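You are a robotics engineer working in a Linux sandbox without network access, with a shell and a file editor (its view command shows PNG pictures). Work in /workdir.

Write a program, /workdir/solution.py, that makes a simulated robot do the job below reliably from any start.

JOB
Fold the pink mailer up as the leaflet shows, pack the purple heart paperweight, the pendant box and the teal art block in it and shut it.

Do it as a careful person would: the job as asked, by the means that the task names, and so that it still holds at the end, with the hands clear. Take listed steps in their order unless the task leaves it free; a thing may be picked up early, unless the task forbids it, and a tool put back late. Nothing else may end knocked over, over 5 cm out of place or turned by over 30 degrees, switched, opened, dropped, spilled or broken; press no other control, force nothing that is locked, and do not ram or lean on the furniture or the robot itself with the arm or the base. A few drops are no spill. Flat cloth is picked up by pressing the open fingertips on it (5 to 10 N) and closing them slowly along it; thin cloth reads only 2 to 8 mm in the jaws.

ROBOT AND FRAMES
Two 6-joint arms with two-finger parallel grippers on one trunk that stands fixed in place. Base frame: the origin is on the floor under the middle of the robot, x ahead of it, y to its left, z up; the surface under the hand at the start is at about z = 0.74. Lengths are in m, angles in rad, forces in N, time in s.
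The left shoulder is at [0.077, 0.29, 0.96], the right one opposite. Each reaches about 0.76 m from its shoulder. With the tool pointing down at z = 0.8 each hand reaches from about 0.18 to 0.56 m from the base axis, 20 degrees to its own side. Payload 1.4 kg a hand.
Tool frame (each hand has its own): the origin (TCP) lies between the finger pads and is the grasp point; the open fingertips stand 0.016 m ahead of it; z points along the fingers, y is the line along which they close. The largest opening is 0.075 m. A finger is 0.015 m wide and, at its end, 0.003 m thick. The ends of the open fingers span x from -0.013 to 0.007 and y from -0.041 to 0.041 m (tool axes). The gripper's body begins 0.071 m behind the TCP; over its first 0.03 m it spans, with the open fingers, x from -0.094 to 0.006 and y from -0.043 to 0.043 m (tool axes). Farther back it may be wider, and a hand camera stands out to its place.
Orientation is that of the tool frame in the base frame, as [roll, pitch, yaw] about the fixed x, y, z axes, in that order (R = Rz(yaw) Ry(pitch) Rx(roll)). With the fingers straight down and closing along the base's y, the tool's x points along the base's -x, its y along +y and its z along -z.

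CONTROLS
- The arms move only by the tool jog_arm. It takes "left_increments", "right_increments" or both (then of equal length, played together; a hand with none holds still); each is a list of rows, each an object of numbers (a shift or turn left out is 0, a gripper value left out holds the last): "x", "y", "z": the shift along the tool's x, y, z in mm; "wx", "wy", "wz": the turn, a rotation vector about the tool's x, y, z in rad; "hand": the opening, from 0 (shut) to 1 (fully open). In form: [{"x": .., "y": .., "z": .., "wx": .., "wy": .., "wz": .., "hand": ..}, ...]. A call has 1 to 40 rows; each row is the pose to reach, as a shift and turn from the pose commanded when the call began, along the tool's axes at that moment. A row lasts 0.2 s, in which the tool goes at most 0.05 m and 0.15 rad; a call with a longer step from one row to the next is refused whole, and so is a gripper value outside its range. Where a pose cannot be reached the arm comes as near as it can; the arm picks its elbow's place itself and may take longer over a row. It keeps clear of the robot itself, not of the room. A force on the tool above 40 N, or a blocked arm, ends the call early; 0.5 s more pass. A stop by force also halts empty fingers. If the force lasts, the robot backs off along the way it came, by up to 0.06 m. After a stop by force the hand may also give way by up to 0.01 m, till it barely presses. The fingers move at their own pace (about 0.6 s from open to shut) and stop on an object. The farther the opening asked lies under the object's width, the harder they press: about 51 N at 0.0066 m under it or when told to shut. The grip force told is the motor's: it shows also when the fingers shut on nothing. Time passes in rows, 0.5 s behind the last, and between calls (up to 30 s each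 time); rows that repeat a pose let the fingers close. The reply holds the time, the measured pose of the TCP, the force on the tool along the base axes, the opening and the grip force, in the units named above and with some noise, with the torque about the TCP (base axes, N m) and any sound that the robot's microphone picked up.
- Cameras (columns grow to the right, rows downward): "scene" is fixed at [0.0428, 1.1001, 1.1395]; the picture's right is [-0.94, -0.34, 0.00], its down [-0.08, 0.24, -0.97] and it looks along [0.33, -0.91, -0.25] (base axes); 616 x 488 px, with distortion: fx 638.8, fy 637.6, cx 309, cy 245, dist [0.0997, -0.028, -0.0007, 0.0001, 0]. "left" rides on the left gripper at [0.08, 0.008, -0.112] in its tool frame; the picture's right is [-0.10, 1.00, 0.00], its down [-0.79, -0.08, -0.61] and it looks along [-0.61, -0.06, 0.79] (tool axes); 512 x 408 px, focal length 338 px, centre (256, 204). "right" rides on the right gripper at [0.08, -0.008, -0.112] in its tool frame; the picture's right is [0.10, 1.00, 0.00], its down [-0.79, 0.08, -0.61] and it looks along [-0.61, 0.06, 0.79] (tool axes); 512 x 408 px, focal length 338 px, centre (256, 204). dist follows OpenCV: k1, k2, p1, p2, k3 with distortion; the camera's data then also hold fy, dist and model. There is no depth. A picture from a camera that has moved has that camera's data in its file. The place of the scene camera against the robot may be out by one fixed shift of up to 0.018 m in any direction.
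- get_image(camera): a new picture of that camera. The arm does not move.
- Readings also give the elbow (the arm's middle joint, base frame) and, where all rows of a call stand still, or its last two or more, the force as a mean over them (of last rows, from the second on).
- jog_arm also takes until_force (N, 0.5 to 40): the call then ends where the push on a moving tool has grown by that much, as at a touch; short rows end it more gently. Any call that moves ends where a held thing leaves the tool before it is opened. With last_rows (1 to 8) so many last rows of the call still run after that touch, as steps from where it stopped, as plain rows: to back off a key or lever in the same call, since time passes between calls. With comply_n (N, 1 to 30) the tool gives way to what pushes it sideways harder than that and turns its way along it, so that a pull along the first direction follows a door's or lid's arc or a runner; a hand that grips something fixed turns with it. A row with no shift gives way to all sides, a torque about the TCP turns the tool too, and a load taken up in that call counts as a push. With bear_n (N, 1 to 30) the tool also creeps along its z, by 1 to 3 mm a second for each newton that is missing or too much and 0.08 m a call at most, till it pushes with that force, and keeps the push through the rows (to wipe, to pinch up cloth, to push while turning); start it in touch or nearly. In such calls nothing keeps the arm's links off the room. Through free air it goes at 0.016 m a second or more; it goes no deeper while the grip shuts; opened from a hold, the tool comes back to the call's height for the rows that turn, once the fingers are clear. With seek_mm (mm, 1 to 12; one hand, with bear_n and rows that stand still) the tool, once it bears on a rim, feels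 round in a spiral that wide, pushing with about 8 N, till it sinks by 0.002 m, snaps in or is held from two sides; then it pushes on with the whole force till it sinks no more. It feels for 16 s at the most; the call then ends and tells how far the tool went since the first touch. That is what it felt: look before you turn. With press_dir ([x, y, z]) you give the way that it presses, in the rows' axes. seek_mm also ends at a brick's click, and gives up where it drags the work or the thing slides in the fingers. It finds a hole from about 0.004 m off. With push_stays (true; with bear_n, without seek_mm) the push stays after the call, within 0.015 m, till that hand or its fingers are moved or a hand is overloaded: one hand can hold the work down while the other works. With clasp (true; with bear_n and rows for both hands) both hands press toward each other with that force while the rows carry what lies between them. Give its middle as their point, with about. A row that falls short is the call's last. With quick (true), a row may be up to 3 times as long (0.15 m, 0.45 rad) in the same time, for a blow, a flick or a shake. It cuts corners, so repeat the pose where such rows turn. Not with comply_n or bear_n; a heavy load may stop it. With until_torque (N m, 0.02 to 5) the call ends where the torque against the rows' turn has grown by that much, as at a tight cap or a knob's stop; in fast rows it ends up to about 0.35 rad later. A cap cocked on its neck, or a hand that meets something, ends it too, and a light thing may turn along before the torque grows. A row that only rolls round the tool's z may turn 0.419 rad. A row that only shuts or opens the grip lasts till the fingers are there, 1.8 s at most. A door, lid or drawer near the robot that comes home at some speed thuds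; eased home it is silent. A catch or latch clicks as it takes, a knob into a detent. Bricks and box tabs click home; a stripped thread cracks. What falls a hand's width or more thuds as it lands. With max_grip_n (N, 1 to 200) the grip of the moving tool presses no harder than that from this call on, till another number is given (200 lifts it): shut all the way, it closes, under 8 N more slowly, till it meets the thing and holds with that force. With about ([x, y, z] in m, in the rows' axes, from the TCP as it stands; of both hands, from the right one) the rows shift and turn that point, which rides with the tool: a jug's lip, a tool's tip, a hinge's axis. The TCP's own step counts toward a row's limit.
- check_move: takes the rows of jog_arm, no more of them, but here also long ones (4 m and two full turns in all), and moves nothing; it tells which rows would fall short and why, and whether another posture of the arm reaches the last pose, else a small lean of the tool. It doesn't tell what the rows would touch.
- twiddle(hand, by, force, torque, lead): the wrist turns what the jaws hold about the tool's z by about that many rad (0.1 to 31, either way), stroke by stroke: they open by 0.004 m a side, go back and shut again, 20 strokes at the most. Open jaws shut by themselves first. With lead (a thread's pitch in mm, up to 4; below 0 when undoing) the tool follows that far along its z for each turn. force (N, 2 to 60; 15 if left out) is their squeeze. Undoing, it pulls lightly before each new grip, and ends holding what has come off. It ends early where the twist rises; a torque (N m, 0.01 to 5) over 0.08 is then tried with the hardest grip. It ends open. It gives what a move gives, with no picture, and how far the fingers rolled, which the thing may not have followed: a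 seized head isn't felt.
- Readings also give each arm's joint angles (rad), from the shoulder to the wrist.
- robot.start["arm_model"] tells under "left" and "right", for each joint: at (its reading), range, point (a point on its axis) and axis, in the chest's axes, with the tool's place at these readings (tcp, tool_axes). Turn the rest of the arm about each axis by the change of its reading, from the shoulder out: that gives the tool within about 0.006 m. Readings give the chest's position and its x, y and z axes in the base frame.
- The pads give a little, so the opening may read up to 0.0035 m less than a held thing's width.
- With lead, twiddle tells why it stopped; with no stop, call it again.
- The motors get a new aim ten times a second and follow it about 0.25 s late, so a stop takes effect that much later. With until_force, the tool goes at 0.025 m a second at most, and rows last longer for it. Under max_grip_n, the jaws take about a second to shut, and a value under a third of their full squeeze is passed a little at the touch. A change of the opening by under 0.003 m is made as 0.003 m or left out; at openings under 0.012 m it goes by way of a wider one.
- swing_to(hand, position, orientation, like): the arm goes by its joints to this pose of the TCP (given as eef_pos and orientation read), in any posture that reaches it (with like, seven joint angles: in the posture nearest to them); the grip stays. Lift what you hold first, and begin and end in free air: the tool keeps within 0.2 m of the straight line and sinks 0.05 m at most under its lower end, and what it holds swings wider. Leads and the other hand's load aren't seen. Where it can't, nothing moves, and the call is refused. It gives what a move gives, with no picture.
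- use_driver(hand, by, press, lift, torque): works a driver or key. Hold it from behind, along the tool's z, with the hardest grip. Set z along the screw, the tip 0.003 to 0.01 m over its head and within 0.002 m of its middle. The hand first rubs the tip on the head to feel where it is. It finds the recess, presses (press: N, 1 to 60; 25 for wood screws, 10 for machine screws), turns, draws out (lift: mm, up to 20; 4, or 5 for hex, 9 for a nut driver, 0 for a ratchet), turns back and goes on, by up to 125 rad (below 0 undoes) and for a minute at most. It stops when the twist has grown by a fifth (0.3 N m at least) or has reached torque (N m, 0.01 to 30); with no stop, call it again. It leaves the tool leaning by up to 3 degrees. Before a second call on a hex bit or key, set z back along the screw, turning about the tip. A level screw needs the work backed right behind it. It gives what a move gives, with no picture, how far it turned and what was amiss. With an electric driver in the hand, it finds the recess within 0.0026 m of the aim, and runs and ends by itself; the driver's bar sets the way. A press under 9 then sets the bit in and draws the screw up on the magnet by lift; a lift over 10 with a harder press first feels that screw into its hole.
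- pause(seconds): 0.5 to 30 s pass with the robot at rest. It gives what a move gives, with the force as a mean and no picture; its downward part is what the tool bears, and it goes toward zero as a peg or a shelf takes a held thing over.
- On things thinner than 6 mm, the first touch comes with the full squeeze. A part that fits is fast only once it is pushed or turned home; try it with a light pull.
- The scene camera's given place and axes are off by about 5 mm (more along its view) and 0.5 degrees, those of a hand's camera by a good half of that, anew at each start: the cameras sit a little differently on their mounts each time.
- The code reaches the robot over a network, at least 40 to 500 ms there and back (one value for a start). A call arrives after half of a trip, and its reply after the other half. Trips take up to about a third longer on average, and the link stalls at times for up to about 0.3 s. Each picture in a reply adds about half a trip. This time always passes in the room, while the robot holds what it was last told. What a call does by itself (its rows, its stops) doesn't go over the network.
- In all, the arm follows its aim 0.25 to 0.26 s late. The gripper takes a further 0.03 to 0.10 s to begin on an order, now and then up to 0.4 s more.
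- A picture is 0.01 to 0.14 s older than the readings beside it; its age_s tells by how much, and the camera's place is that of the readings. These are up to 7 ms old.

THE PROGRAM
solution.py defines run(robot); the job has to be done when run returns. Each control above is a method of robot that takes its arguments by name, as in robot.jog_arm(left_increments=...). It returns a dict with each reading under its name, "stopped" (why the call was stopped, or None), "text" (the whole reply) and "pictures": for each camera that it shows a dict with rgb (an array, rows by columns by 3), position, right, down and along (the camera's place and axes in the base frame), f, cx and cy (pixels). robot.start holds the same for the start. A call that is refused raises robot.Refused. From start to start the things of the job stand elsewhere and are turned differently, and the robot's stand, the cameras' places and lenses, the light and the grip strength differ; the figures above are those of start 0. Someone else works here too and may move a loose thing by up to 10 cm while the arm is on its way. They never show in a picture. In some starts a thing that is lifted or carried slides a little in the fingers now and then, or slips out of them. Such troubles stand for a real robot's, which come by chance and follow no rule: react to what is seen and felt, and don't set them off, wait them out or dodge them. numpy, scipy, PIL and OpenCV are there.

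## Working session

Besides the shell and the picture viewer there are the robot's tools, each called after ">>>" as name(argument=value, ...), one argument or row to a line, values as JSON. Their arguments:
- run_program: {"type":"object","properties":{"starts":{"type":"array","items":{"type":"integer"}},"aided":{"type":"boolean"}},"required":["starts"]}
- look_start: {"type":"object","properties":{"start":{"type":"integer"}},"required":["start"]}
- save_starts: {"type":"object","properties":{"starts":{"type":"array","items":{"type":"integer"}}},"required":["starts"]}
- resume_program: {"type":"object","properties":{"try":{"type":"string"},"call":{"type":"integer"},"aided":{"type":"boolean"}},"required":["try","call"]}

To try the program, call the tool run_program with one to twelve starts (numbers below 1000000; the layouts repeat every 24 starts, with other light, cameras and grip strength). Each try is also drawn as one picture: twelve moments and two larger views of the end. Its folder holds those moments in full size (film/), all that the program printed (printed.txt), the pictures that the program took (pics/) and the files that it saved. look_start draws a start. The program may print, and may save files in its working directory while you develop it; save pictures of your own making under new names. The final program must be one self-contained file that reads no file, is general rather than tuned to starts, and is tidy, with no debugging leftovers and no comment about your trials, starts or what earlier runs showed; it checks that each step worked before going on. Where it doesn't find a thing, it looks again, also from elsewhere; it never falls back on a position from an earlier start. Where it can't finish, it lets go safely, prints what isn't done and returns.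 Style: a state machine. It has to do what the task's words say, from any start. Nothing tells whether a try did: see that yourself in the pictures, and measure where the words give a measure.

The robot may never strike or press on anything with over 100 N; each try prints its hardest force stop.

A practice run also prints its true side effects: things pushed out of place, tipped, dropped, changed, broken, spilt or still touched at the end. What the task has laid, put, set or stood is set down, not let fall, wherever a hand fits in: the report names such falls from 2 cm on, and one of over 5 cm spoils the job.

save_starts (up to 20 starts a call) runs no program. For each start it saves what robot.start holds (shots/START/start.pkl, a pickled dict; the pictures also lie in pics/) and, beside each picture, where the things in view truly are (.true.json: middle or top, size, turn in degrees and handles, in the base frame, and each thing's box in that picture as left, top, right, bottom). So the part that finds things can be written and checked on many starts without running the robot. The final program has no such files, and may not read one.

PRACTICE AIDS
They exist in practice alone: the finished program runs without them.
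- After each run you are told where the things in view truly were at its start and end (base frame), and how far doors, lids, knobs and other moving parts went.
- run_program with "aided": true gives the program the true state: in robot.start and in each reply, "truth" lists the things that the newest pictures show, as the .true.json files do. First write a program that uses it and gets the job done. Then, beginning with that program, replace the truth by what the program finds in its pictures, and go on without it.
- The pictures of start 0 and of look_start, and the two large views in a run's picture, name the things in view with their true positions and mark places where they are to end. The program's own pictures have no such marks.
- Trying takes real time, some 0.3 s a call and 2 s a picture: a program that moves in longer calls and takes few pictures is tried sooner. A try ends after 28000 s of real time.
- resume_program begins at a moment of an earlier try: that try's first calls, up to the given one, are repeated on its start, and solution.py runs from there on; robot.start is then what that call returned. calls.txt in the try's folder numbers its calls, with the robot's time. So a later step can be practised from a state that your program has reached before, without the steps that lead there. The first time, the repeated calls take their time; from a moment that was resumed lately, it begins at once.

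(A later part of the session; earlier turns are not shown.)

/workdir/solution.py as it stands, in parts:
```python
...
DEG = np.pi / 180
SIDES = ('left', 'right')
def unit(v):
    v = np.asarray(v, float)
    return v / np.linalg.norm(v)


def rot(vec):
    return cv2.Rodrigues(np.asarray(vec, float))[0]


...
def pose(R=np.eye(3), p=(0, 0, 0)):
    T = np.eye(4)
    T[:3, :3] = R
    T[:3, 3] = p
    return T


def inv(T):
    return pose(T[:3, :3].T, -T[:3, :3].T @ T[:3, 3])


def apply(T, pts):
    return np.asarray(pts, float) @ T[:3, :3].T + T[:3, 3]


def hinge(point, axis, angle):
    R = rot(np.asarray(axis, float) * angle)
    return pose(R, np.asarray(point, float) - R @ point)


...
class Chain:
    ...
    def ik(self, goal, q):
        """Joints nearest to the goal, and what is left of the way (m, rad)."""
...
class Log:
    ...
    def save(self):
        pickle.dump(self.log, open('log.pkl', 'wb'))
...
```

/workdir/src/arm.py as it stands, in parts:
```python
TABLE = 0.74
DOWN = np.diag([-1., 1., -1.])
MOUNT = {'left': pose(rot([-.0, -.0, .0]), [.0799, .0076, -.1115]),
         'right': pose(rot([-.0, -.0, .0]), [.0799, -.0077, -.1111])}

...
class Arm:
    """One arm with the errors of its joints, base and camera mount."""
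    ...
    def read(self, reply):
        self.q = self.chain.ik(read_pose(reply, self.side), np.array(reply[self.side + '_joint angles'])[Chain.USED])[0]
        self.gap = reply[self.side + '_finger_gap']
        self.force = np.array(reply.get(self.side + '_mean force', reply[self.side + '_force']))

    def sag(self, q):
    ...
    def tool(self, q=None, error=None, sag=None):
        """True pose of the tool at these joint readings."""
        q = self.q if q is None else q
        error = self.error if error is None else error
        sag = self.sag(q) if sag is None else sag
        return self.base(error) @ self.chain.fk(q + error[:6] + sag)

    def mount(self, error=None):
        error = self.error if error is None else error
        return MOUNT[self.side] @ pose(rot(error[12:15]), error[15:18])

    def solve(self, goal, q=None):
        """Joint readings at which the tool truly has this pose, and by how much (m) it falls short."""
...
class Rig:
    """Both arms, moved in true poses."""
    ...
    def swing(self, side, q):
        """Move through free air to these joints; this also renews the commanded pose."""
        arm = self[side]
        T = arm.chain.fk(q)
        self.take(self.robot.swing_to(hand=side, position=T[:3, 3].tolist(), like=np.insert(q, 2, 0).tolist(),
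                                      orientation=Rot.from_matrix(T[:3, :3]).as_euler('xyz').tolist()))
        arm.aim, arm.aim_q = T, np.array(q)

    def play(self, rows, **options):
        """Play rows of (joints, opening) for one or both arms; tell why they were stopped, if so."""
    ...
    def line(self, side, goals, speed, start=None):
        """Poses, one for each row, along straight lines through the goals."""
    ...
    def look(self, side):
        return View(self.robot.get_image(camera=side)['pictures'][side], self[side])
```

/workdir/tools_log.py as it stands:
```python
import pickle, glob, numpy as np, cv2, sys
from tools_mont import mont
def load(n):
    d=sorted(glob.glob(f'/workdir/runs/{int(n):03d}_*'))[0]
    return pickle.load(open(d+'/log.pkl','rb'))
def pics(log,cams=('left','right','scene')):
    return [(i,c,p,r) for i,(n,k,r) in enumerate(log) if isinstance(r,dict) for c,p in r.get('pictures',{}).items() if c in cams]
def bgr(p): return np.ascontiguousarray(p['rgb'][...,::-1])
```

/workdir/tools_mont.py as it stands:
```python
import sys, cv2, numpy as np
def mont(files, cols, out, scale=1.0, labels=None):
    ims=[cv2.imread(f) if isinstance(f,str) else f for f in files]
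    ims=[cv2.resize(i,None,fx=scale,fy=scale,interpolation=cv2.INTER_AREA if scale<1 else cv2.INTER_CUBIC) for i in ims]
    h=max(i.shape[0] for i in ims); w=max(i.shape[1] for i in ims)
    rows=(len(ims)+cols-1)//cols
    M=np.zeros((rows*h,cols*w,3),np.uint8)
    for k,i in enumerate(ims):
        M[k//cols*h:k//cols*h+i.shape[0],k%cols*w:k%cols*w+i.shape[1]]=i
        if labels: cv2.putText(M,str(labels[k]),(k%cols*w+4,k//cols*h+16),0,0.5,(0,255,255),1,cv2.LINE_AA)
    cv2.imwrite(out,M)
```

```bash
cd /workdir; python3 - <<'E'
s=open('src/arm.py').read()
s=s.replace("pose(rot([-.0, -.0, .0]), [.0799, .0076, -.1115])","pose(rot([-.49651, -.54713, 1.60107]), [.0801, .0078, -.1115])").replace("pose(rot([-.0, -.0, .0]), [.0799, -.0077, -.1111])","pose(rot([-.53319, -.48349, 1.41522]), [.0801, -.0078, -.1108])")
open('src/arm.py','w').write(s)
E
cat > src/card.py <<'E'


# The mailer's frame: origin under the middle of its floor, x along the long side, y towards the lid.
THICK = .003
HALF_X, HALF_Y, WALL = .0882, .0515, .058


def mirrored(points):
    return [(-x, y) for x, y in reversed(points)]


def build_panels():
    """For each panel: its parent, a point on its crease, the crease's axis and its outline in the flat blank (mm)."""
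    def whole(half):
        return half + mirrored(half)

    ear = [(85, 53.8), (126.5, 54.3), (131.3, 58.5), (131, 93.2), (108, 106.5), (85, 107.8)]
    panels = {
        'floor': (None, (0, 0), (1, 0), whole([(88.2, -51.5), (88.2, 51.5)])),
        'front': ('floor', (0, -51.5), (-1, 0), whole([(.1, -99.5), (6.2, -101.5), (9.6, -105.5), (10.5, -110), (85, -110), (85, -51.5)])),
        'back': ('floor', (0, 51.5), (1, 0), whole([(85, 51.5), (85, 109.4)])),
        'lid': ('back', (0, 109.4), (1, 0), whole([(77, 109.4), (77, 208.5)])),
        'tuck': ('lid', (0, 208.5), (1, 0), whole([(73.4, 208.5), (73.3, 243), (71.2, 248.9), (68.2, 253.4), (61.6, 258.8), (56, 261.7)]))}
    for tag, g in (('R', 1), ('L', -1)):
        side = {
            'front ear': ('front', 85, [(x, -y) for x, y in reversed(ear)]),
            'back ear': ('back', 85, ear),
            'outer': ('floor', 88.2, [(88.2, -53.3), (146.4, -53.3), (146.4, 53.3), (88.2, 53.3)]),
            'top': ('outer' + tag, 146.4, [(146.4, -49.2), (153.2, -49.2), (153.2, 49.2), (146.4, 49.2)]),
            'inner': ('top' + tag, 153.2, [(153.2, -49.2), (210.5, -46.2), (210.5, 46.2), (153.2, 49.2)]),
            'wing': ('lid', 77, [(77, 111.5), (88.6, 114), (100.3, 121.3), (110.5, 131.7), (119.3, 143.5), (125.6, 154.7), (125.5, 186.7), (77, 203.5)])}
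        for name, (parent, x, outline) in side.items():
            panels[name + tag] = (parent, (g * x, 0), (0, -g), outline if g > 0 else mirrored(outline))
    return {name: (parent, np.array([*point, 1.5]) / 1000, np.array([*axis, 0.]), np.array(outline) / 1000)
            for name, (parent, point, axis, outline) in panels.items()}


PANELS = build_panels()


def panel_poses(angles):
    """Where each panel of the flat blank has gone, in the mailer's frame (angles in degrees)."""
    poses = {None: np.eye(4)}
    for name, (parent, point, axis, _) in PANELS.items():
        poses[name] = poses[parent] @ hinge(point, axis, angles.get(name, 0.) * DEG)
    return poses


def flat_rim(step=.004):
    """Points on the rim of the flat blank, with their outward normals."""
    outlines = [panel[3].astype('f4') for panel in PANELS.values()]
    points, normals = [], []
    for outline in outlines:
        for a, b in zip(outline, np.roll(outline, -1, 0)):
            count = int(np.linalg.norm(b - a) / step + .5)
            normal = unit([b[1] - a[1], a[0] - b[0]])
            for p in a + (np.arange(count)[:, None] + .5) / max(count, 1) * (b - a):
                probe = tuple((p + .004 * normal).tolist())
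                if all(cv2.pointPolygonTest(o, probe, True) < -.002 for o in outlines):
                    points.append([*p, THICK])
                    normals.append([*normal, 0])
    return np.array(points), np.array(normals)


RIM, RIM_NORMAL = flat_rim()


def on_table(x, y, yaw):
    return pose(rot([0, 0, yaw]), [x, y, TABLE])
E
cat > src/vision.py <<'E'


class View:
    """A picture of a hand camera, with the joint readings at which it was taken."""

    def __init__(self, picture, arm):
        self.arm, self.gap = arm, arm.gap
        self.f, self.centre = picture['f'], np.array([picture['cx'], picture['cy']])
        axes = Rot.from_matrix(np.array([picture['right'], picture['down'], picture['along']]).T).as_matrix()
        self.q = arm.chain.ik(pose(axes, picture['position']) @ inv(MOUNT[arm.side]), arm.q)[0]
        self.sag = arm.sag(self.q)
        self.rgb = cv2.GaussianBlur(picture['rgb'].astype('f4'), (0, 0), .7)
        logs = np.log(cv2.GaussianBlur(self.rgb, (0, 0), .7) + 3)
        self.red, self.yellow = logs[..., 0] - logs[..., 1], logs[..., 1] - logs[..., 2]
        self.bright = self.rgb.max(2)
        self.pink = (self.red > .17) & (self.red < .7) & (self.yellow > -.13) & (self.yellow < .1 + .2 * self.red) & (self.bright > 45)
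        self.blue = (self.red < -.04) & (self.red > -.33) & (self.yellow < .05) & (self.yellow > -.25) & (self.bright > 45)

    def camera(self, error=None):
        return self.arm.tool(self.q, error, self.sag) @ self.arm.mount(error)

    def pixels(self, points):
        """Pixels of points in the camera's frame."""
        return points[..., :2] / np.maximum(points[..., 2:], 1e-3) * self.f + self.centre

    def project(self, points):
        return self.pixels(apply(inv(self.camera()), points))

    def on_plane(self, pixels, z):
        """Where the rays of these pixels meet the level plane at height z."""
        C = self.camera()
        pixels = np.asarray(pixels, float)
        rays = np.concatenate([(pixels - self.centre) / self.f, np.ones(pixels.shape[:-1] + (1,))], -1) @ C[:3, :3].T
        return C[:3, 3] + rays * ((z - C[2, 3]) / np.minimum(rays[..., 2:], -1e-3))


def sample(image, pixels, outside=0.):
    return map_coordinates(image, [pixels[..., 1], pixels[..., 0]], order=1, cval=outside, output=float)


def find_blank(view):
    """Rough place (x, y, yaw) of the flat blank on the table, and how well it matches."""
    cell, half = .005, 56
    xs, ys = np.arange(-.1, 1., cell), np.arange(-.6, .6, cell)
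    grid = np.stack([*np.meshgrid(xs, ys), np.full((len(ys), len(xs)), TABLE)], -1)
    local = apply(inv(view.camera()), grid)
    evidence = sample(view.pink.astype('f4') - view.blue, view.pixels(local)) * (local[..., 2] > .05)
    best = (-np.inf, None)
    for yaw in np.arange(0, 360, 4) * DEG:
        shape = np.zeros((2 * half + 1,) * 2, 'u1')
        for panel in PANELS.values():
            corners = panel[3] @ rot([0, 0, yaw])[:2, :2].T / cell + half
            cv2.fillPoly(shape, [np.round(corners).astype('i4')], 1)
        kernel = 2. * shape - cv2.dilate(shape, np.ones((11, 11)))
        score = cv2.filter2D(evidence.astype('f4'), -1, kernel.astype('f4'), borderType=cv2.BORDER_CONSTANT) / shape.sum()
        row, col = np.unravel_index(score.argmax(), score.shape)
        if score[row, col] > best[0]:
            best = score[row, col], np.array([xs[col], ys[row], yaw])
    return best[1], best[0]


def rim_edges(view, T, reach):
    """Where the picture turns from pink to table, across the rim of the blank at T in the camera's frame."""
    at = view.pixels(apply(T, RIM))
    along = view.pixels(apply(T, RIM + np.cross([0, 0, .001], RIM_NORMAL))) - at
    across = np.c_[along[:, 1], -along[:, 0]] / (np.linalg.norm(along, axis=1)[:, None] + 1e-9)
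    across *= np.sign(((view.pixels(apply(T, RIM + .001 * RIM_NORMAL)) - at) * across).sum(1))[:, None]
    steps = np.arange(-reach - 3, reach + 3.1, .5)
    probes = at[:, None] + steps[:, None] * across[:, None]
    redness = sample(view.rgb[..., 0] - view.rgb[..., 2], probes)
    framed = (sample(view.pink.astype('f4'), probes[:, :-12]) > .5) & (sample(view.blue.astype('f4'), probes[:, 12:]) > .5)
    drop = (redness[:, 4:-8] - redness[:, 8:-4]) * framed
    steps = steps[6:-6]
    k = np.clip(np.argmax(drop * np.exp(-.5 * (steps / reach) ** 2), 1), 1, len(steps) - 2)
    a, b, c = (drop[np.arange(len(k)), k + d] for d in (-1, 0, 1))
    good = (a > 0) & (c > 0) & (b >= a) & (b >= c) & (b > 8)
    offset = steps[k] + .25 * (a - c) / np.minimum(a - 2 * b + c, -1e-6)
    return RIM[good], (at + offset[:, None] * across)[good], across[good]


def nudge(x):
    return pose(rot(x[:3]), x[3:6])


def fit_blank(view, mailer):
    """Pose of the flat blank in the camera's frame and the weights of that measurement, or None."""
    T = inv(view.camera()) @ mailer
    for reach in (36, 28, 20, 12, 6, 3, 3):
        points, found, across = rim_edges(view, T, reach)
        if len(points) < 45:
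            return None

        def gaps(x):
            return ((view.pixels(apply(nudge(x) @ T, points)) - found) * across).sum(1)

        fit = least_squares(lambda x: np.r_[gaps(x), x[:3] * reach * 3, x[3:] * reach * 100], np.zeros(6),
                            loss='cauchy', f_scale=max(.5, reach / 6), max_nfev=12)
        T = nudge(fit.x) @ T
    rest = gaps(np.zeros(6))
    if np.median(np.abs(rest)) > .5:
        return None
    J = np.array([(gaps(d) - rest) / 1e-5 for d in np.eye(6) * 1e-5]).T
    spread = np.linalg.inv(J.T @ J / len(J) * 12 + np.eye(6)) * .3 ** 2 + np.diag([.001 ** 2] * 3 + [.0002 ** 2] * 3)
    return T, np.linalg.cholesky(np.linalg.inv(spread)).T
E
cat > src/calib.py <<'E'


def viewing_pose(side, place, target, heading):
    """Tool pose that puts the camera at place, looking at target, with the picture's down towards heading."""
    along = unit(np.asarray(target) - place)
    down = np.array([np.cos(heading), np.sin(heading), 0])
    down = unit(down - along * (down @ along))
    return pose(np.array([np.cross(down, along), down, along]).T, place) @ inv(MOUNT[side])


def park_pose(side):
    return pose(DOWN, [.26, .36 if side == 'left' else -.36, .98])


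def adjust(rig, sightings, place):
    """Fit both arms' errors and the blank's place to all sightings of it; return that place."""
    def misfit(x):
        errors = dict(zip(SIDES, x[3:].reshape(2, -1) * Arm.SPREAD))
        mailer = on_table(*(place + x[:3] * .01))
        parts = [x[3:]]
        for view, T, weights in sightings:
            E = inv(view.camera(errors[view.arm.side])) @ mailer @ inv(T)
            e = weights @ np.r_[cv2.Rodrigues(E[:3, :3])[0].ravel(), E[:3, 3]]
            parts.append(e / (1 + e @ e / 30) ** .25)
        return np.concatenate(parts)

    x = np.concatenate([np.zeros(3)] + [rig[side].error / Arm.SPREAD for side in SIDES])
    fit = least_squares(misfit, x, max_nfev=8)
    for side, error in zip(SIDES, fit.x[3:].reshape(2, -1)):
        rig[side].error = error * Arm.SPREAD
    print('adjust', len(sightings), round(fit.cost, 1))
    return place + fit.x[:3] * .01


def survey(rig):
    """Find the blank and calibrate both arms on it."""
    for side in SIDES:
        rig.swing(side, rig[side].solve(park_pose(side))[0])
    sightings, place = [], None
    for side, g in zip(SIDES, (1, -1)):
        arm = rig[side]
        rig.swing(side, arm.solve(pose(DOWN, [.3, g * .04, 1.]))[0])
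        view = rig.look(side)
        rough, score = find_blank(view)
        print(side, 'rough', rough, score)
        place = rough if place is None else place
        seen = fit_blank(view, on_table(*rough))
        if seen:
            sightings.append((view, *seen))
            place = adjust(rig, sightings, place)
        middle = apply(on_table(*place), [0, .03, 0])
        for dx, dy, z, heading in ((-.18, .0, .26, 0), (-.2, .16, .28, -.6), (-.05, .2, .27, -1.5), (-.1, .1, .36, -1.),
                                   (-.16, -.1, .3, .5), (-.06, -.12, .3, 1.3), (-.12, .05, .3, 1.), (.0, .1, .3, -1.7),
                                   (-.24, .05, .22, .0), (-.1, .0, .34, -.2)):
            T = viewing_pose(side, middle + [dx, g * dy, z], middle + [.04, 0, 0], g * heading)
            q, short = arm.solve(T, arm.chain.at)
            T = arm.tool(q)
            if short > .03 or T[2, 3] < TABLE + .08:
                continue
            try:
                rig.swing(side, np.clip(q, arm.chain.range[:, 0] + .03, arm.chain.range[:, 1] - .03))
            except rig.robot.Refused:
                continue
            view = rig.look(side)
            seen = fit_blank(view, on_table(*place))
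            if seen:
                sightings.append((view, *seen))
        place = adjust(rig, sightings, place)
        rig.swing(side, arm.solve(park_pose(side), arm.chain.at)[0])
    return place, sightings
E
cat > src/exp_turn.py <<'E'
def run(robot):
    robot = Log(robot); np.set_printoptions(precision=4, suppress=True, linewidth=200)
    try:
        rig = Rig(robot)
        place, S = survey(rig)
        print(place, place[2] / DEG, [np.round(rig[s].error / Arm.SPREAD, 1) for s in SIDES])
        pickle.dump({s: rig[s].error for s in SIDES}, open('err.pkl', 'wb'))
        zt = unit([.6, 1, -.15]); xt = unit(np.cross(np.cross(zt, [0, 0, 1]), zt)); R0 = np.array([xt, np.cross(zt, xt), zt]).T
        P0 = np.array([.47, -.06, .88])
        q, sh = rig['left'].solve(viewing_pose('left', P0 + [-.13, .05, .24], P0 + [.05, -.05, .0], -.3), rig['left'].chain.at); print(sh)
        rig.swing('left', q)
        for hand in (0, 1):
            rig.play({'left': [(rig['left'].aim_q, 1)] * 3, 'right': [(rig['right'].aim_q, hand)] * 3})
            for a in np.arange(-3.14, 3.14, .2618):
                q, sh = rig['right'].solve(pose(R0 @ rot([0, 0, a]), P0 + R0 @ rot([0, 0, a]) @ [.03, 0, 0]), rig['right'].chain.at)
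                if sh > 1e-3: continue
                try: rig.swing('right', q)
                except robot.Refused as e:
                    print('refused', a); continue
                robot.get_image(camera='left')
        for s in SIDES[::-1]: rig.swing(s, rig[s].solve(pose(DOWN, [.42, .13 if s == 'left' else -.16, .86]), rig[s].chain.at)[0])
        for hand in (0, .25, .5, .75, 1):
            rig.play({s: [(rig[s].aim_q, hand)] * 3 for s in SIDES})
            robot.get_image(camera='left'); robot.get_image(camera='right')
    finally:
        robot.save()
E
cat src/{kin,arm,card,vision,calib,dev0,exp_turn}.py > solution.py
./py -c "
exec(open('solution.py').read())
import json,time
print(len(RIM))
for k in range(0,24,3):
    d=pickle.load(open(f'shots/{k}/start.pkl','rb')); m=json.load(open(f'shots/{k}/pics/000_scene.true.json'))['things'][0]
    for s in SIDES:
        a=Arm(d,s); v=View(d['pictures'][s],a); t=time.time(); p,sc=find_blank(v); r=fit_blank(v,on_table(*p))
        print(k,s,p[:2].round(3),round(p[2]/DEG-360),round(sc,2),m['centre'][:2],m['yaw'],r is not None,round(time.time()-t,2))
"
```

```text
386
0 left [ 0.38  -0.045] -68 0.96 [0.405, -0.06] -68.0 True 0.34
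0 right [ 0.38  -0.055] -68 1.02 [0.405, -0.06] -68.0 True 0.32
3 left [0.335 0.05 ] -92 0.69 [0.361, 0.044] -92.0 True 0.32
3 right [0.36 0.06] -92 1.0 [0.361, 0.044] -92.0 True 0.32
6 left [ 0.455 -0.02 ] -80 0.3 [0.459, -0.013] -82.0 True 0.32
6 right [ 0.455 -0.02 ] -80 1.0 [0.459, -0.013] -82.0 True 0.31
9 left [ 0.51  -0.035] -72 1.02 [0.484, -0.047] -79.0 True 0.31
9 right [ 0.465 -0.04 ] -76 0.95 [0.484, -0.047] -79.0 True 0.31
12 left [ 0.395 -0.04 ] -88 0.84 [0.408, -0.047] -93.0 True 0.32
12 right [ 0.415 -0.05 ] -92 1.14 [0.408, -0.047] -93.0 True 0.31
15 left [ 0.39  -0.045] -76 0.7 [0.413, -0.051] -73.0 True 0.31
15 right [ 0.41 -0.04] -76 1.04 [0.413, -0.051] -73.0 True 0.31
18 left [0.635 0.15 ] -220 0.23 [0.418, -0.032] -69.0 False 0.26
18 right [ 0.425 -0.025] -68 0.99 [0.418, -0.032] -69.0 True 0.29
21 left [ 0.425 -0.105] -84 0.98 [0.424, -0.103] -85.0 True 0.29
21 right [ 0.435 -0.105] -84 0.98 [0.424, -0.103] -85.0 True 0.28
```

>>> run_program(
  starts=[3],
)

```text
start 3: the program ran to its end; ended at 101 s after 124 calls; force stops 0; side effects: none; picture: runs/006_start3/film.png
truly, at the start (base frame, m): pink mailer middle [0.361, 0.044, 0.741], turned -92.0 degrees; purple heart paperweight middle [0.343, 0.293, 0.748], turned 135.0 degrees; pink mailer inside top [0.365, 0.044, 0.743], turned -92.0 degrees; pendant box middle [0.487, 0.288, 0.748], turned 123.0 degrees; teal art block middle [0.431, -0.193, 0.748], turned 40.0 degrees; pink mailer right front ear middle [0.279, -0.061, 0.741], turned to -0.0 degrees (shut 90.0, open 0.0); pink mailer right outer wall middle [0.357, -0.074, 0.741], turned to -0.0 degrees (shut 90.0, open 0.0); pink mailer right wall top middle [0.356, -0.106, 0.741], turned to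 -0.0 degrees (shut 90.0, open 0.0); pink mailer front wall middle [0.281, 0.046, 0.741], turned to 0.0 degrees (shut 90.0, open 0.0); pink mailer right inner wall middle [0.355, -0.138, 0.741], turned to -0.0 degrees (shut 90.0, open 0.0); pink mailer left inner wall middle [0.367, 0.225, 0.741], turned to -0.0 degrees (shut 90.0, open 0.0); pink mailer right back ear middle [0.437, -0.066, 0.741], turned to 0.0 degrees (shut 90.0, open 0.0); pink mailer left wall top middle [0.366, 0.193, 0.741], turned to -0.0 degrees (shut 90.0, open 0.0); pink mailer left outer wall middle [0.365, 0.161, 0.741], turned to -0.0 degrees (shut 90.0, open 0.0); pink mailer left front ear middle [0.285, 0.154, 0.741], turned to -0.0 degrees (shut 90.0, open 0.0); pink mailer back wall middle [0.442, 0.041, 0.741], turned to -0.0 degrees (shut 90.0, open 0.0)
truly, at the end (base frame, m): pink mailer middle [0.361, 0.044, 0.741], turned -92.0 degrees; purple heart paperweight middle [0.343, 0.293, 0.748], turned 135.0 degrees; pink mailer inside top [0.365, 0.044, 0.743], turned -92.0 degrees; pendant box middle [0.487, 0.288, 0.748], turned 123.0 degrees; teal art block middle [0.441, -0.196, 0.748], turned 43.0 degrees; pink mailer left back ear middle [0.443, 0.149, 0.741], turned to 0.0 degrees (shut 90.0, open 0.0); pink mailer left outer wall middle [0.365, 0.161, 0.741], turned to -0.0 degrees (shut 90.0, open 0.0); pink mailer right inner wall middle [0.355, -0.138, 0.741], turned to -0.0 degrees (shut 90.0, open 0.0); pink mailer right wall top middle [0.356, -0.106, 0.741], turned to -0.0 degrees (shut 90.0, open 0.0); pink mailer left wall top middle [0.366, 0.193, 0.741], turned to -0.0 degrees (shut 90.0, open 0.0); pink mailer back wall middle [0.442, 0.041, 0.741], turned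 to -0.0 degrees (shut 90.0, open 0.0); pink mailer right back ear middle [0.437, -0.066, 0.741], turned to 0.0 degrees (shut 90.0, open 0.0); pink mailer right outer wall middle [0.357, -0.074, 0.741], turned to -0.0 degrees (shut 90.0, open 0.0); pink mailer left inner wall middle [0.367, 0.225, 0.741], turned to -0.0 degrees (shut 90.0, open 0.0); pink mailer left lid wing middle [0.524, 0.137, 0.741], turned to 0.0 degrees (shut 90.0, open 0.0); pink mailer left front ear middle [0.285, 0.154, 0.741], turned to -0.0 degrees (shut 90.0, open 0.0)
truly, parts that move: pink mailer right front ear turns from 90 (shut) to 0 (open) degrees: -0 at the start, -0 to -0 on the way, -0 at the end; pink mailer right outer wall turns from 90 (shut) to 0 (open) degrees: -0 at the start, -0 to -0 on the way, -0 at the end; pink mailer right wall top turns from 90 (shut) to 0 (open) degrees: -0 at the start, -0 to -0 on the way, -0 at the end; pink mailer front wall turns from 90 (shut) to 0 (open) degrees: 0 at the start, 0 to 0 on the way, 0 at the end; pink mailer right inner wall turns from 90 (shut) to 0 (open) degrees: -0 at the start, -0 to -0 on the way, -0 at the end; pink mailer left inner wall turns from 90 (shut) to 0 (open) degrees: -0 at the start, -0 to -0 on the way, -0 at the end; pink mailer right back ear turns from 90 (shut) to 0 (open) degrees: 0 at the start, 0 to 0 on the way, 0 at the end; pink mailer left wall top turns from 90 (shut) to 0 (open) degrees: -0 at the start, -0 to -0 on the way, -0 at the end
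left rough [0.345  0.075  4.6077] 0.9685066666420642
adjust 1 1.1
adjust 9 48.3
right rough [0.36   0.06   4.6775] 1.104363309863835
adjust 10 50.4
adjust 18 89.9
[0.3646 0.043  4.6822] 268.2679347300517 [array([ 0.5,  0.7, -0.2, -1. ,  0.8,  0.5, -0. , -1.6, -0.3, -1.2, -0. , -0. ,  0.8, -0.2, -0.6,  0.3,  0.9, -0.9]), array([ 0. ,  0.7,  0.9,  0.5,  0.3,  0.8, -0.2, -1.6,  0. ,  1.2,  0. , -0.2,  0. ,  0.3,  0.7, -0. ,  1.4,  0.1])]
0.06505205428505795
```

```bash
cd /workdir; cat > tmp/carve.py <<'E'
from tools_log import *
exec(open('runs/006_start3/solution.py').read())
L=load(6); err=pickle.load(open('runs/006_start3/err.pkl','rb')); A={s:Arm(L[0][2],s) for s in SIDES}
for s in SIDES: A[s].error=err[s]
V=[]
for i,(n,k,r) in enumerate(L):
    if 'left_eef_pos' in r:
        for s in SIDES: A[s].read(r)
    if n=='get_image' and i>44: V.append((i,View(r['pictures'][k['camera']],A[k['camera']]),A['right'].tool(),A['right'].gap,bgr(r['pictures'][k['camera']])))
if __name__=='__main__':
    ims=[]
    for i,v,T,g,im in V[:-10:3]:
        im=im.copy()
        for p in ([0,0,0],[0,g/2,.016],[0,-g/2,.016]): cv2.circle(im,tuple(v.project(apply(T,p)).round().astype(int).tolist()),2,(0,255,0),-1)
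        ims.append(im)
    mont(ims,4,'tmp/m1.png',.9,[v[0] for v in V[:-10:3]])
E
./py tmp/carve.py
```

```text
(no output)
```

View /workdir/tmp/m1.png

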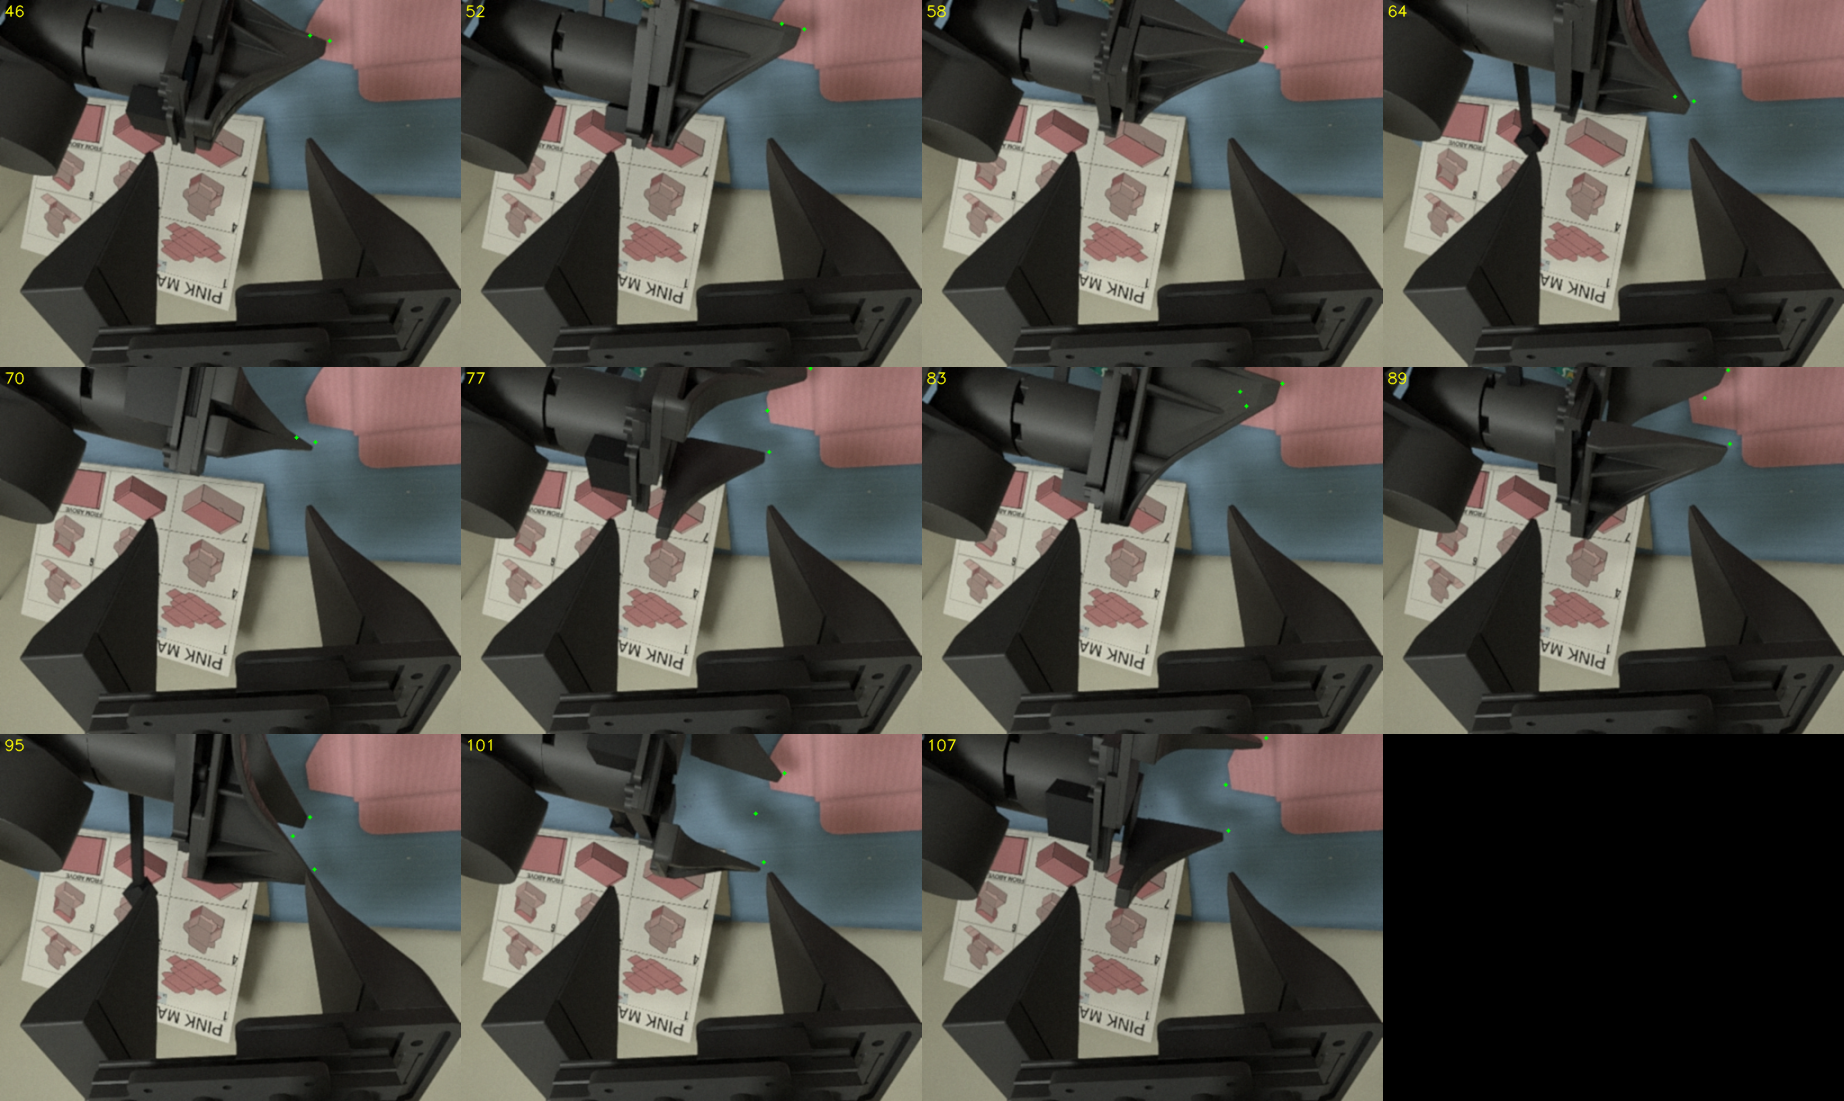

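```bash
cd /workdir; cat > tmp/carve2.py <<'E'
from carve import *
xs=np.arange(-110,40,1.);ys=np.arange(-80,80,1.);zs=np.arange(-130,25,1.)
G=np.stack(np.meshgrid(xs,ys,zs,indexing='ij'),-1).astype('f4')/1000
out=[]
for shut in (1,0):
    cnt=np.zeros(G.shape[:3],'u1')
    for i,v,T,g,im in V[:-10]:
        if (g<.01)!=shut: continue
        bg=((v.bright>92)|((v.red<-.12)&(v.yellow<-.03)&(v.bright>45))).astype('f4')
        cnt+=sample(bg,v.project(apply(T,G)))>.5
    H=cnt<=1
    a=H.sum(1).T; b=H[xs<12].any(0).T*(np.argmax(H[xs<12][::-1],0).T<200)*(120-np.argmax(H[xs<12][::-1],0).T)
    for im,u in ((a,xs),(b,ys)):
        im=cv2.applyColorMap(np.clip(im*2.+60*(im>0),0,255).astype('u1'),cv2.COLORMAP_BONE); im=cv2.resize(im,None,fx=3,fy=3,interpolation=cv2.INTER_NEAREST)
        for t in u[u%20==0]: cv2.line(im,(int((t-u[0])*3+1),0),(int((t-u[0])*3+1),999),(0,120,0)); cv2.putText(im,str(int(t)),(int((t-u[0])*3),460),0,.4,(0,255,255))
        for t in zs[zs%20==0]: cv2.line(im,(0,int((t-zs[0])*3+1)),(999,int((t-zs[0])*3+1)),(0,120,0)); cv2.putText(im,str(int(t)),(0,int((t-zs[0])*3)),0,.4,(0,255,255))
        out.append(im)
    for z in (15,13,10,5,0,-10,-20,-30,-40,-50,-55,-60,-65,-70,-80,-90):
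        S=H[:,:,np.argmin(abs(zs-z))]; 
        if S.any(): print(shut,z,'x',xs[S.any(1)][[0,-1]],'y',ys[S.any(0)][[0,-1]], 'y at x=0,-20,-40,-60',[ys[S[np.argmin(abs(xs-x))]][[0,-1]].tolist() if S[np.argmin(abs(xs-x))].any() else None for x in (0,-20,-40,-60)] if shut else '')
mont(out,4,'tmp/m1.png')
E
./py tmp/carve2.py
```

```text
1 5 x [-10.  -2.] y [-9. -2.] y at x=0,-20,-40,-60 [None, None, None, None]
1 0 x [-16.   0.] y [-10.   0.] y at x=0,-20,-40,-60 [[-1.0, -1.0], None, None, None]
1 -10 x [-28.  39.] y [-80.   4.] y at x=0,-20,-40,-60 [[-8.0, 1.0], [-12.0, 2.0], None, None]
1 -20 x [-41.   3.] y [-18.   8.] y at x=0,-20,-40,-60 [[-7.0, 5.0], [-16.0, 8.0], [-13.0, -11.0], None]
1 -30 x [-51.  39.] y [-24.  40.] y at x=0,-20,-40,-60 [[-11.0, 9.0], [-21.0, 14.0], [-20.0, 10.0], None]
1 -40 x [-63.  39.] y [-30.  62.] y at x=0,-20,-40,-60 [[-24.0, 37.0], [-25.0, 19.0], [-28.0, 15.0], [-23.0, -1.0]]
1 -50 x [-89.  39.] y [-37.  79.] y at x=0,-20,-40,-60 [[-28.0, 69.0], [-28.0, 57.0], [-37.0, 47.0], [-31.0, 36.0]]
1 -55 x [-103.   39.] y [-41.  79.] y at x=0,-20,-40,-60 [[-29.0, 71.0], [-33.0, 62.0], [-38.0, 53.0], [-39.0, 44.0]]
1 -60 x [-104.   39.] y [-42.  79.] y at x=0,-20,-40,-60 [[-29.0, 71.0], [-34.0, 62.0], [-39.0, 53.0], [-41.0, 44.0]]
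1 -65 x [-103.   39.] y [-43.  79.] y at x=0,-20,-40,-60 [[-30.0, 79.0], [-35.0, 74.0], [-39.0, 49.0], [-43.0, 44.0]]
1 -70 x [-106.   39.] y [-56.  79.] y at x=0,-20,-40,-60 [[-29.0, 79.0], [-49.0, 74.0], [-53.0, 67.0], [-56.0, 58.0]]
1 -80 x [-102.   39.] y [-53.  79.] y at x=0,-20,-40,-60 [[-47.0, 66.0], [-49.0, 50.0], [-53.0, 54.0], [-53.0, 56.0]]
1 -90 x [-104.   39.] y [-49.  79.] y at x=0,-20,-40,-60 [[-32.0, 58.0], [-34.0, 40.0], [-46.0, 40.0], [-49.0, 41.0]]
0 13 x [-3.  0.] y [-46. -44.] y at x=0,-20,-40,-60 
0 10 x [-7.  0.] y [-48. -42.] y at x=0,-20,-40,-60 
0 5 x [-12.  16.] y [-49.  61.] y at x=0,-20,-40,-60 
0 0 x [-23.  39.] y [-51.  70.] y at x=0,-20,-40,-60 
0 -10 x [-26.  39.] y [-80.  76.] y at x=0,-20,-40,-60 
0 -20 x [-40.  39.] y [-58.  79.] y at x=0,-20,-40,-60 
0 -30 x [-52.  39.] y [-63.  79.] y at x=0,-20,-40,-60 
0 -40 x [-69.  39.] y [-69.  79.] y at x=0,-20,-40,-60 
0 -50 x [-90.  39.] y [-76.  79.] y at x=0,-20,-40,-60 
0 -55 x [-106.   39.] y [-79.  79.] y at x=0,-20,-40,-60 
0 -60 x [-104.   39.] y [-80.  79.] y at x=0,-20,-40,-60 
0 -65 x [-107.   39.] y [-80.  79.] y at x=0,-20,-40,-60 
0 -70 x [-110.   39.] y [-69.  79.] y at x=0,-20,-40,-60 
0 -80 x [-103.   39.] y [-54.  79.] y at x=0,-20,-40,-60 
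0 -90 x [-104.   39.] y [-49.  79.] y at x=0,-20,-40,-60 
```

View /workdir/tmp/m1.png

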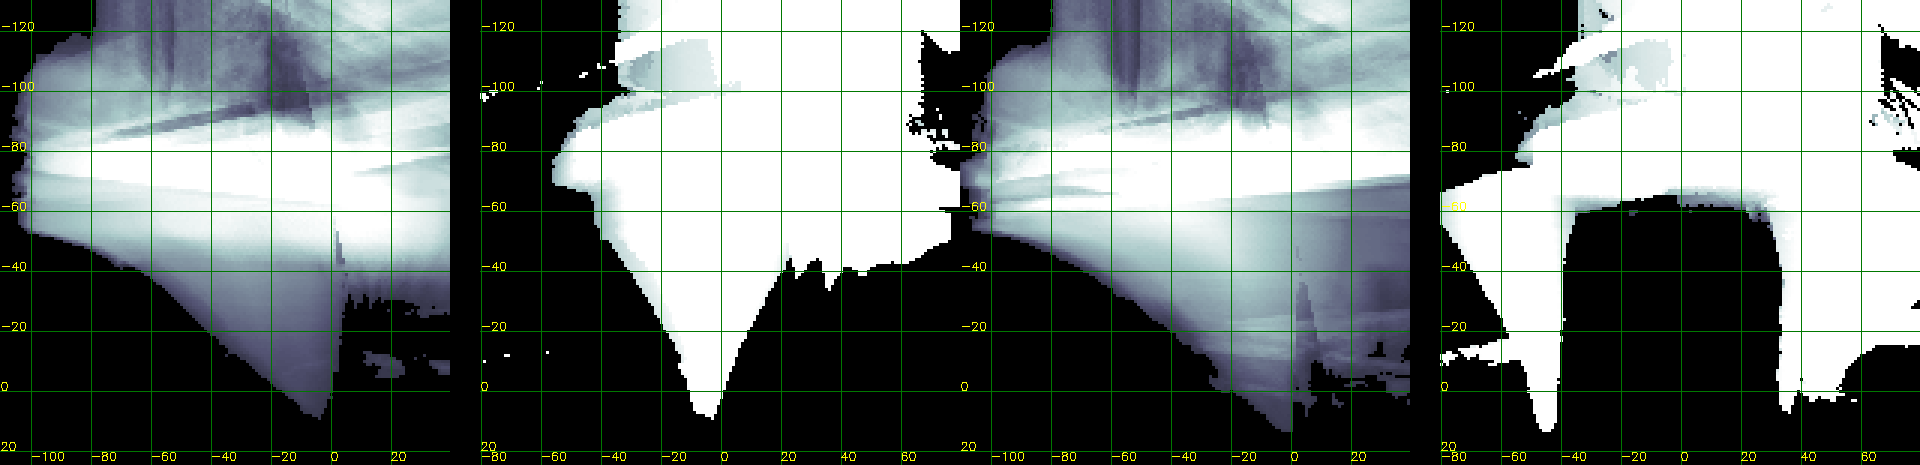

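```bash
cd /workdir
cat > tmp/tips.py <<'E'
from carve import *
ims=[]
for i,v,T,g,im in [V[k] for k in (-10,-9,-6,-5,-2,-1)]:
    s=3; x0,y0=120,120
    im=cv2.resize(np.clip(im[y0:260,x0:400]*1.5,0,255).astype('u1'),None,fx=s,fy=s,interpolation=cv2.INTER_CUBIC); g=v.gap
    for p in [[x,sg*g/2,z] for sg in (1,-1) for x,z in ((0,0),(0,.016),(.006,.016),(.006,-.02))]:
        u=(v.pixels(apply(inv(v.arm.mount()),p))-[x0,y0]+.5)*s-.5
        cv2.circle(im,tuple(u.round().astype(int).tolist()),2,(0,255,0),-1)
    ims.append(im)
mont(ims,2,'tmp/m1.png')
E
./py tmp/tips.py
```

```text
(no output)
```

View /workdir/tmp/m1.png

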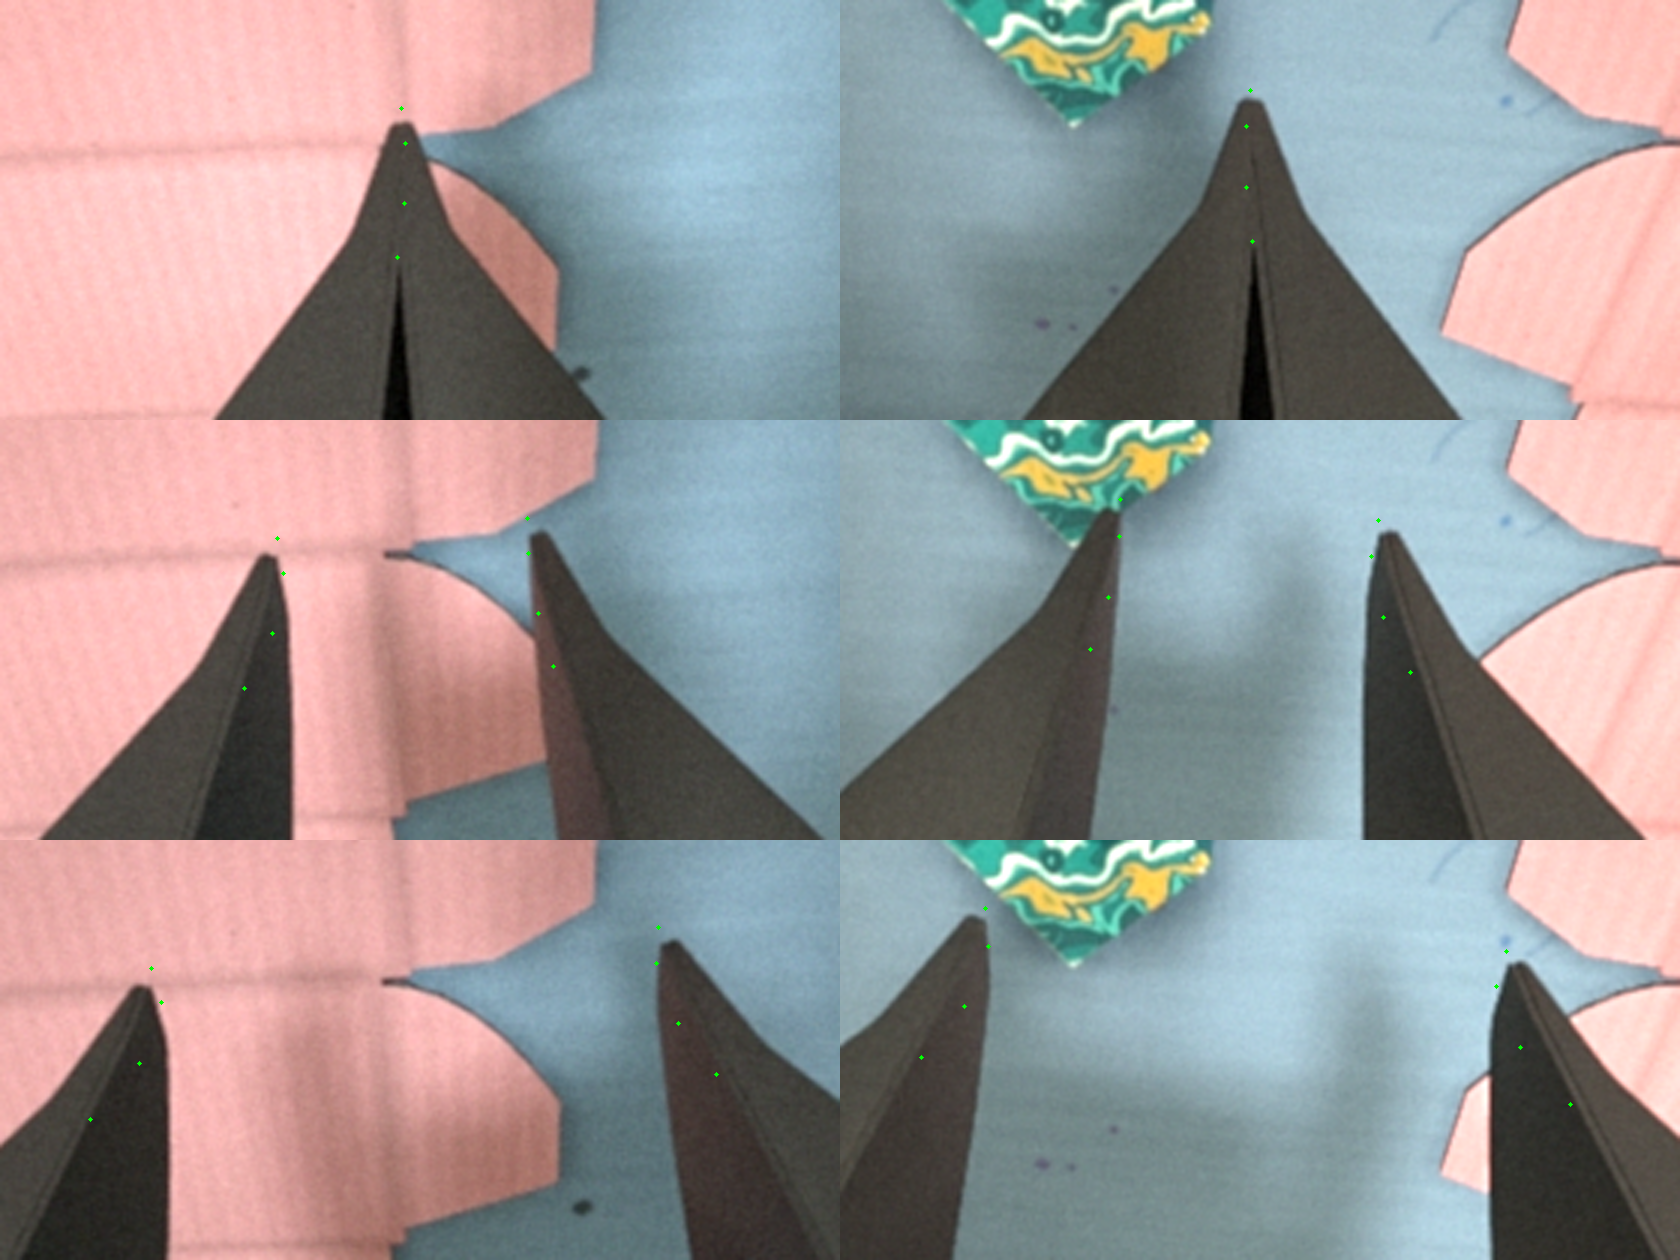

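```bash
cd /workdir; cat >> src/vision.py <<'E'


def apex(gap, sign):
    """The end of one finger as its camera sees it, in the tool's frame."""
    return np.array([.0037, sign * (gap / 2 + .0011), .015])


def find_apexes(views):
    """Pixels of both fingers' ends, from pictures taken at one opening."""
    view = views[0]
    image = np.percentile([v.bright for v in views], 70, axis=0).astype('f4')
    to_camera = inv(MOUNT[view.arm.side])
    found = []
    for sign in (1, -1):
        tip, root = view.pixels(apply(to_camera, apex(view.gap, sign) + [[0, 0, 0], [0, sign * .001, -.015]]))
        ahead = unit(tip - root)
        steps = np.arange(-26, 26, .25)
        grid = tip + np.stack(np.meshgrid(steps, steps), -1)
        patch = sample(image, grid)
        dark = patch < (np.percentile(patch, 5) + np.percentile(patch, 65)) / 2
        _, labels, stats, _ = cv2.connectedComponentsWithStats(dark.astype('u1'))
        finger = grid[labels == 1 + stats[1:, cv2.CC_STAT_AREA].argmax()]
        lead = finger @ ahead
        end = finger[lead > lead.max() - 3].mean(0)
        found.append(end + ahead * (np.percentile(lead[lead > lead.max() - 3], 92) - end @ ahead))
    return np.array(found)
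E
cat src/{kin,arm,card,vision,calib}.py > lib.py
./py -c "
from lib import *
import pickle
np.set_printoptions(precision=1,suppress=True,linewidth=200)
for s in SIDES:
  U=[]
  for k in range(24):
    d=pickle.load(open(f'shots/{k}/start.pkl','rb')); a=Arm(d,s); v=View(d['pictures'][s],a); U.append(find_apexes([v]))
  U=np.array(U); m=np.median(U,0); good=np.abs(U-m).max((1,2))<14; m=U[good].mean(0); print(s,good.sum(),m.ravel(),U[good].std(0).ravel())
  r=least_squares(lambda x:(v.pixels(apply(inv(MOUNT[s]),[[x[0],x[1]+.0386,x[2]],[x[0],x[1]-.0386,x[2]]]))-m).ravel(),[0,0,0]); print(r.x*1e3,r.fun)
"
cat > tmp/t2.py <<'E'
from carve import *
import lib
for v in [x[1] for x in V[-8:]]: print(v.arm.side,v.gap,lib.find_apexes([v]).round(1).tolist())
for k in (0,1):
  vs=[x[1] for x in V[-6+k::2]]; U=[lib.find_apexes([v]) for v in vs]
  r=least_squares(lambda x:np.concatenate([(v.pixels(apply(inv(v.arm.mount()),[[x[0],x[1]+v.gap/2+x[3],x[2]],[x[0],x[1]-v.gap/2-x[3],x[2]]]))-u).ravel() for v,u in zip(vs,U)]),[0,0,0,0]); print(r.x*1e3,r.fun.round(1))
E
./py tmp/t2.py
```

```text
left 18 [343.8 153.8 166.2 169.3] [4.1 4.8 3.6 4.2]
[ 5.5 -0.5 15.4] [ 0.   0.3 -0.  -0.3]
right 22 [343.3 170.4 167.3 154.7] [3.6 5.1 3.5 5. ]
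[ 4.4 -0.1 17. ] [ 0.  -0.3 -0.   0.3]
left 0.019 [[261.9, 161.0], [229.4, 163.1]]
right 0.019 [[281.4, 155.6], [230.7, 150.2]]
left 0.0371 [[298.7, 156.9], [209.5, 164.9]]
right 0.0371 [[301.7, 157.4], [217.5, 143.6]]
left 0.0561 [[320.1, 155.3], [188.9, 166.9]]
right 0.0561 [[323.0, 159.3], [203.7, 150.7]]
left 0.0751 [[341.6, 153.9], [168.3, 168.8]]
right 0.0751 [[344.0, 161.4], [165.9, 146.0]]
[ 2.96209728 -0.10652278 16.48660304  1.60139724] [-0.   0.7 -0.1 -0.2  0.   0.6 -0.1 -0.6  0.1  0.3  0.  -0.8]
[ 9.36892825  1.17411393  7.12502815 -2.20035384] [-1.6 -1.   2.   6.3  0.1 -1.1 -8.  -2.8  1.8 -1.3  5.7 -0. ]
```

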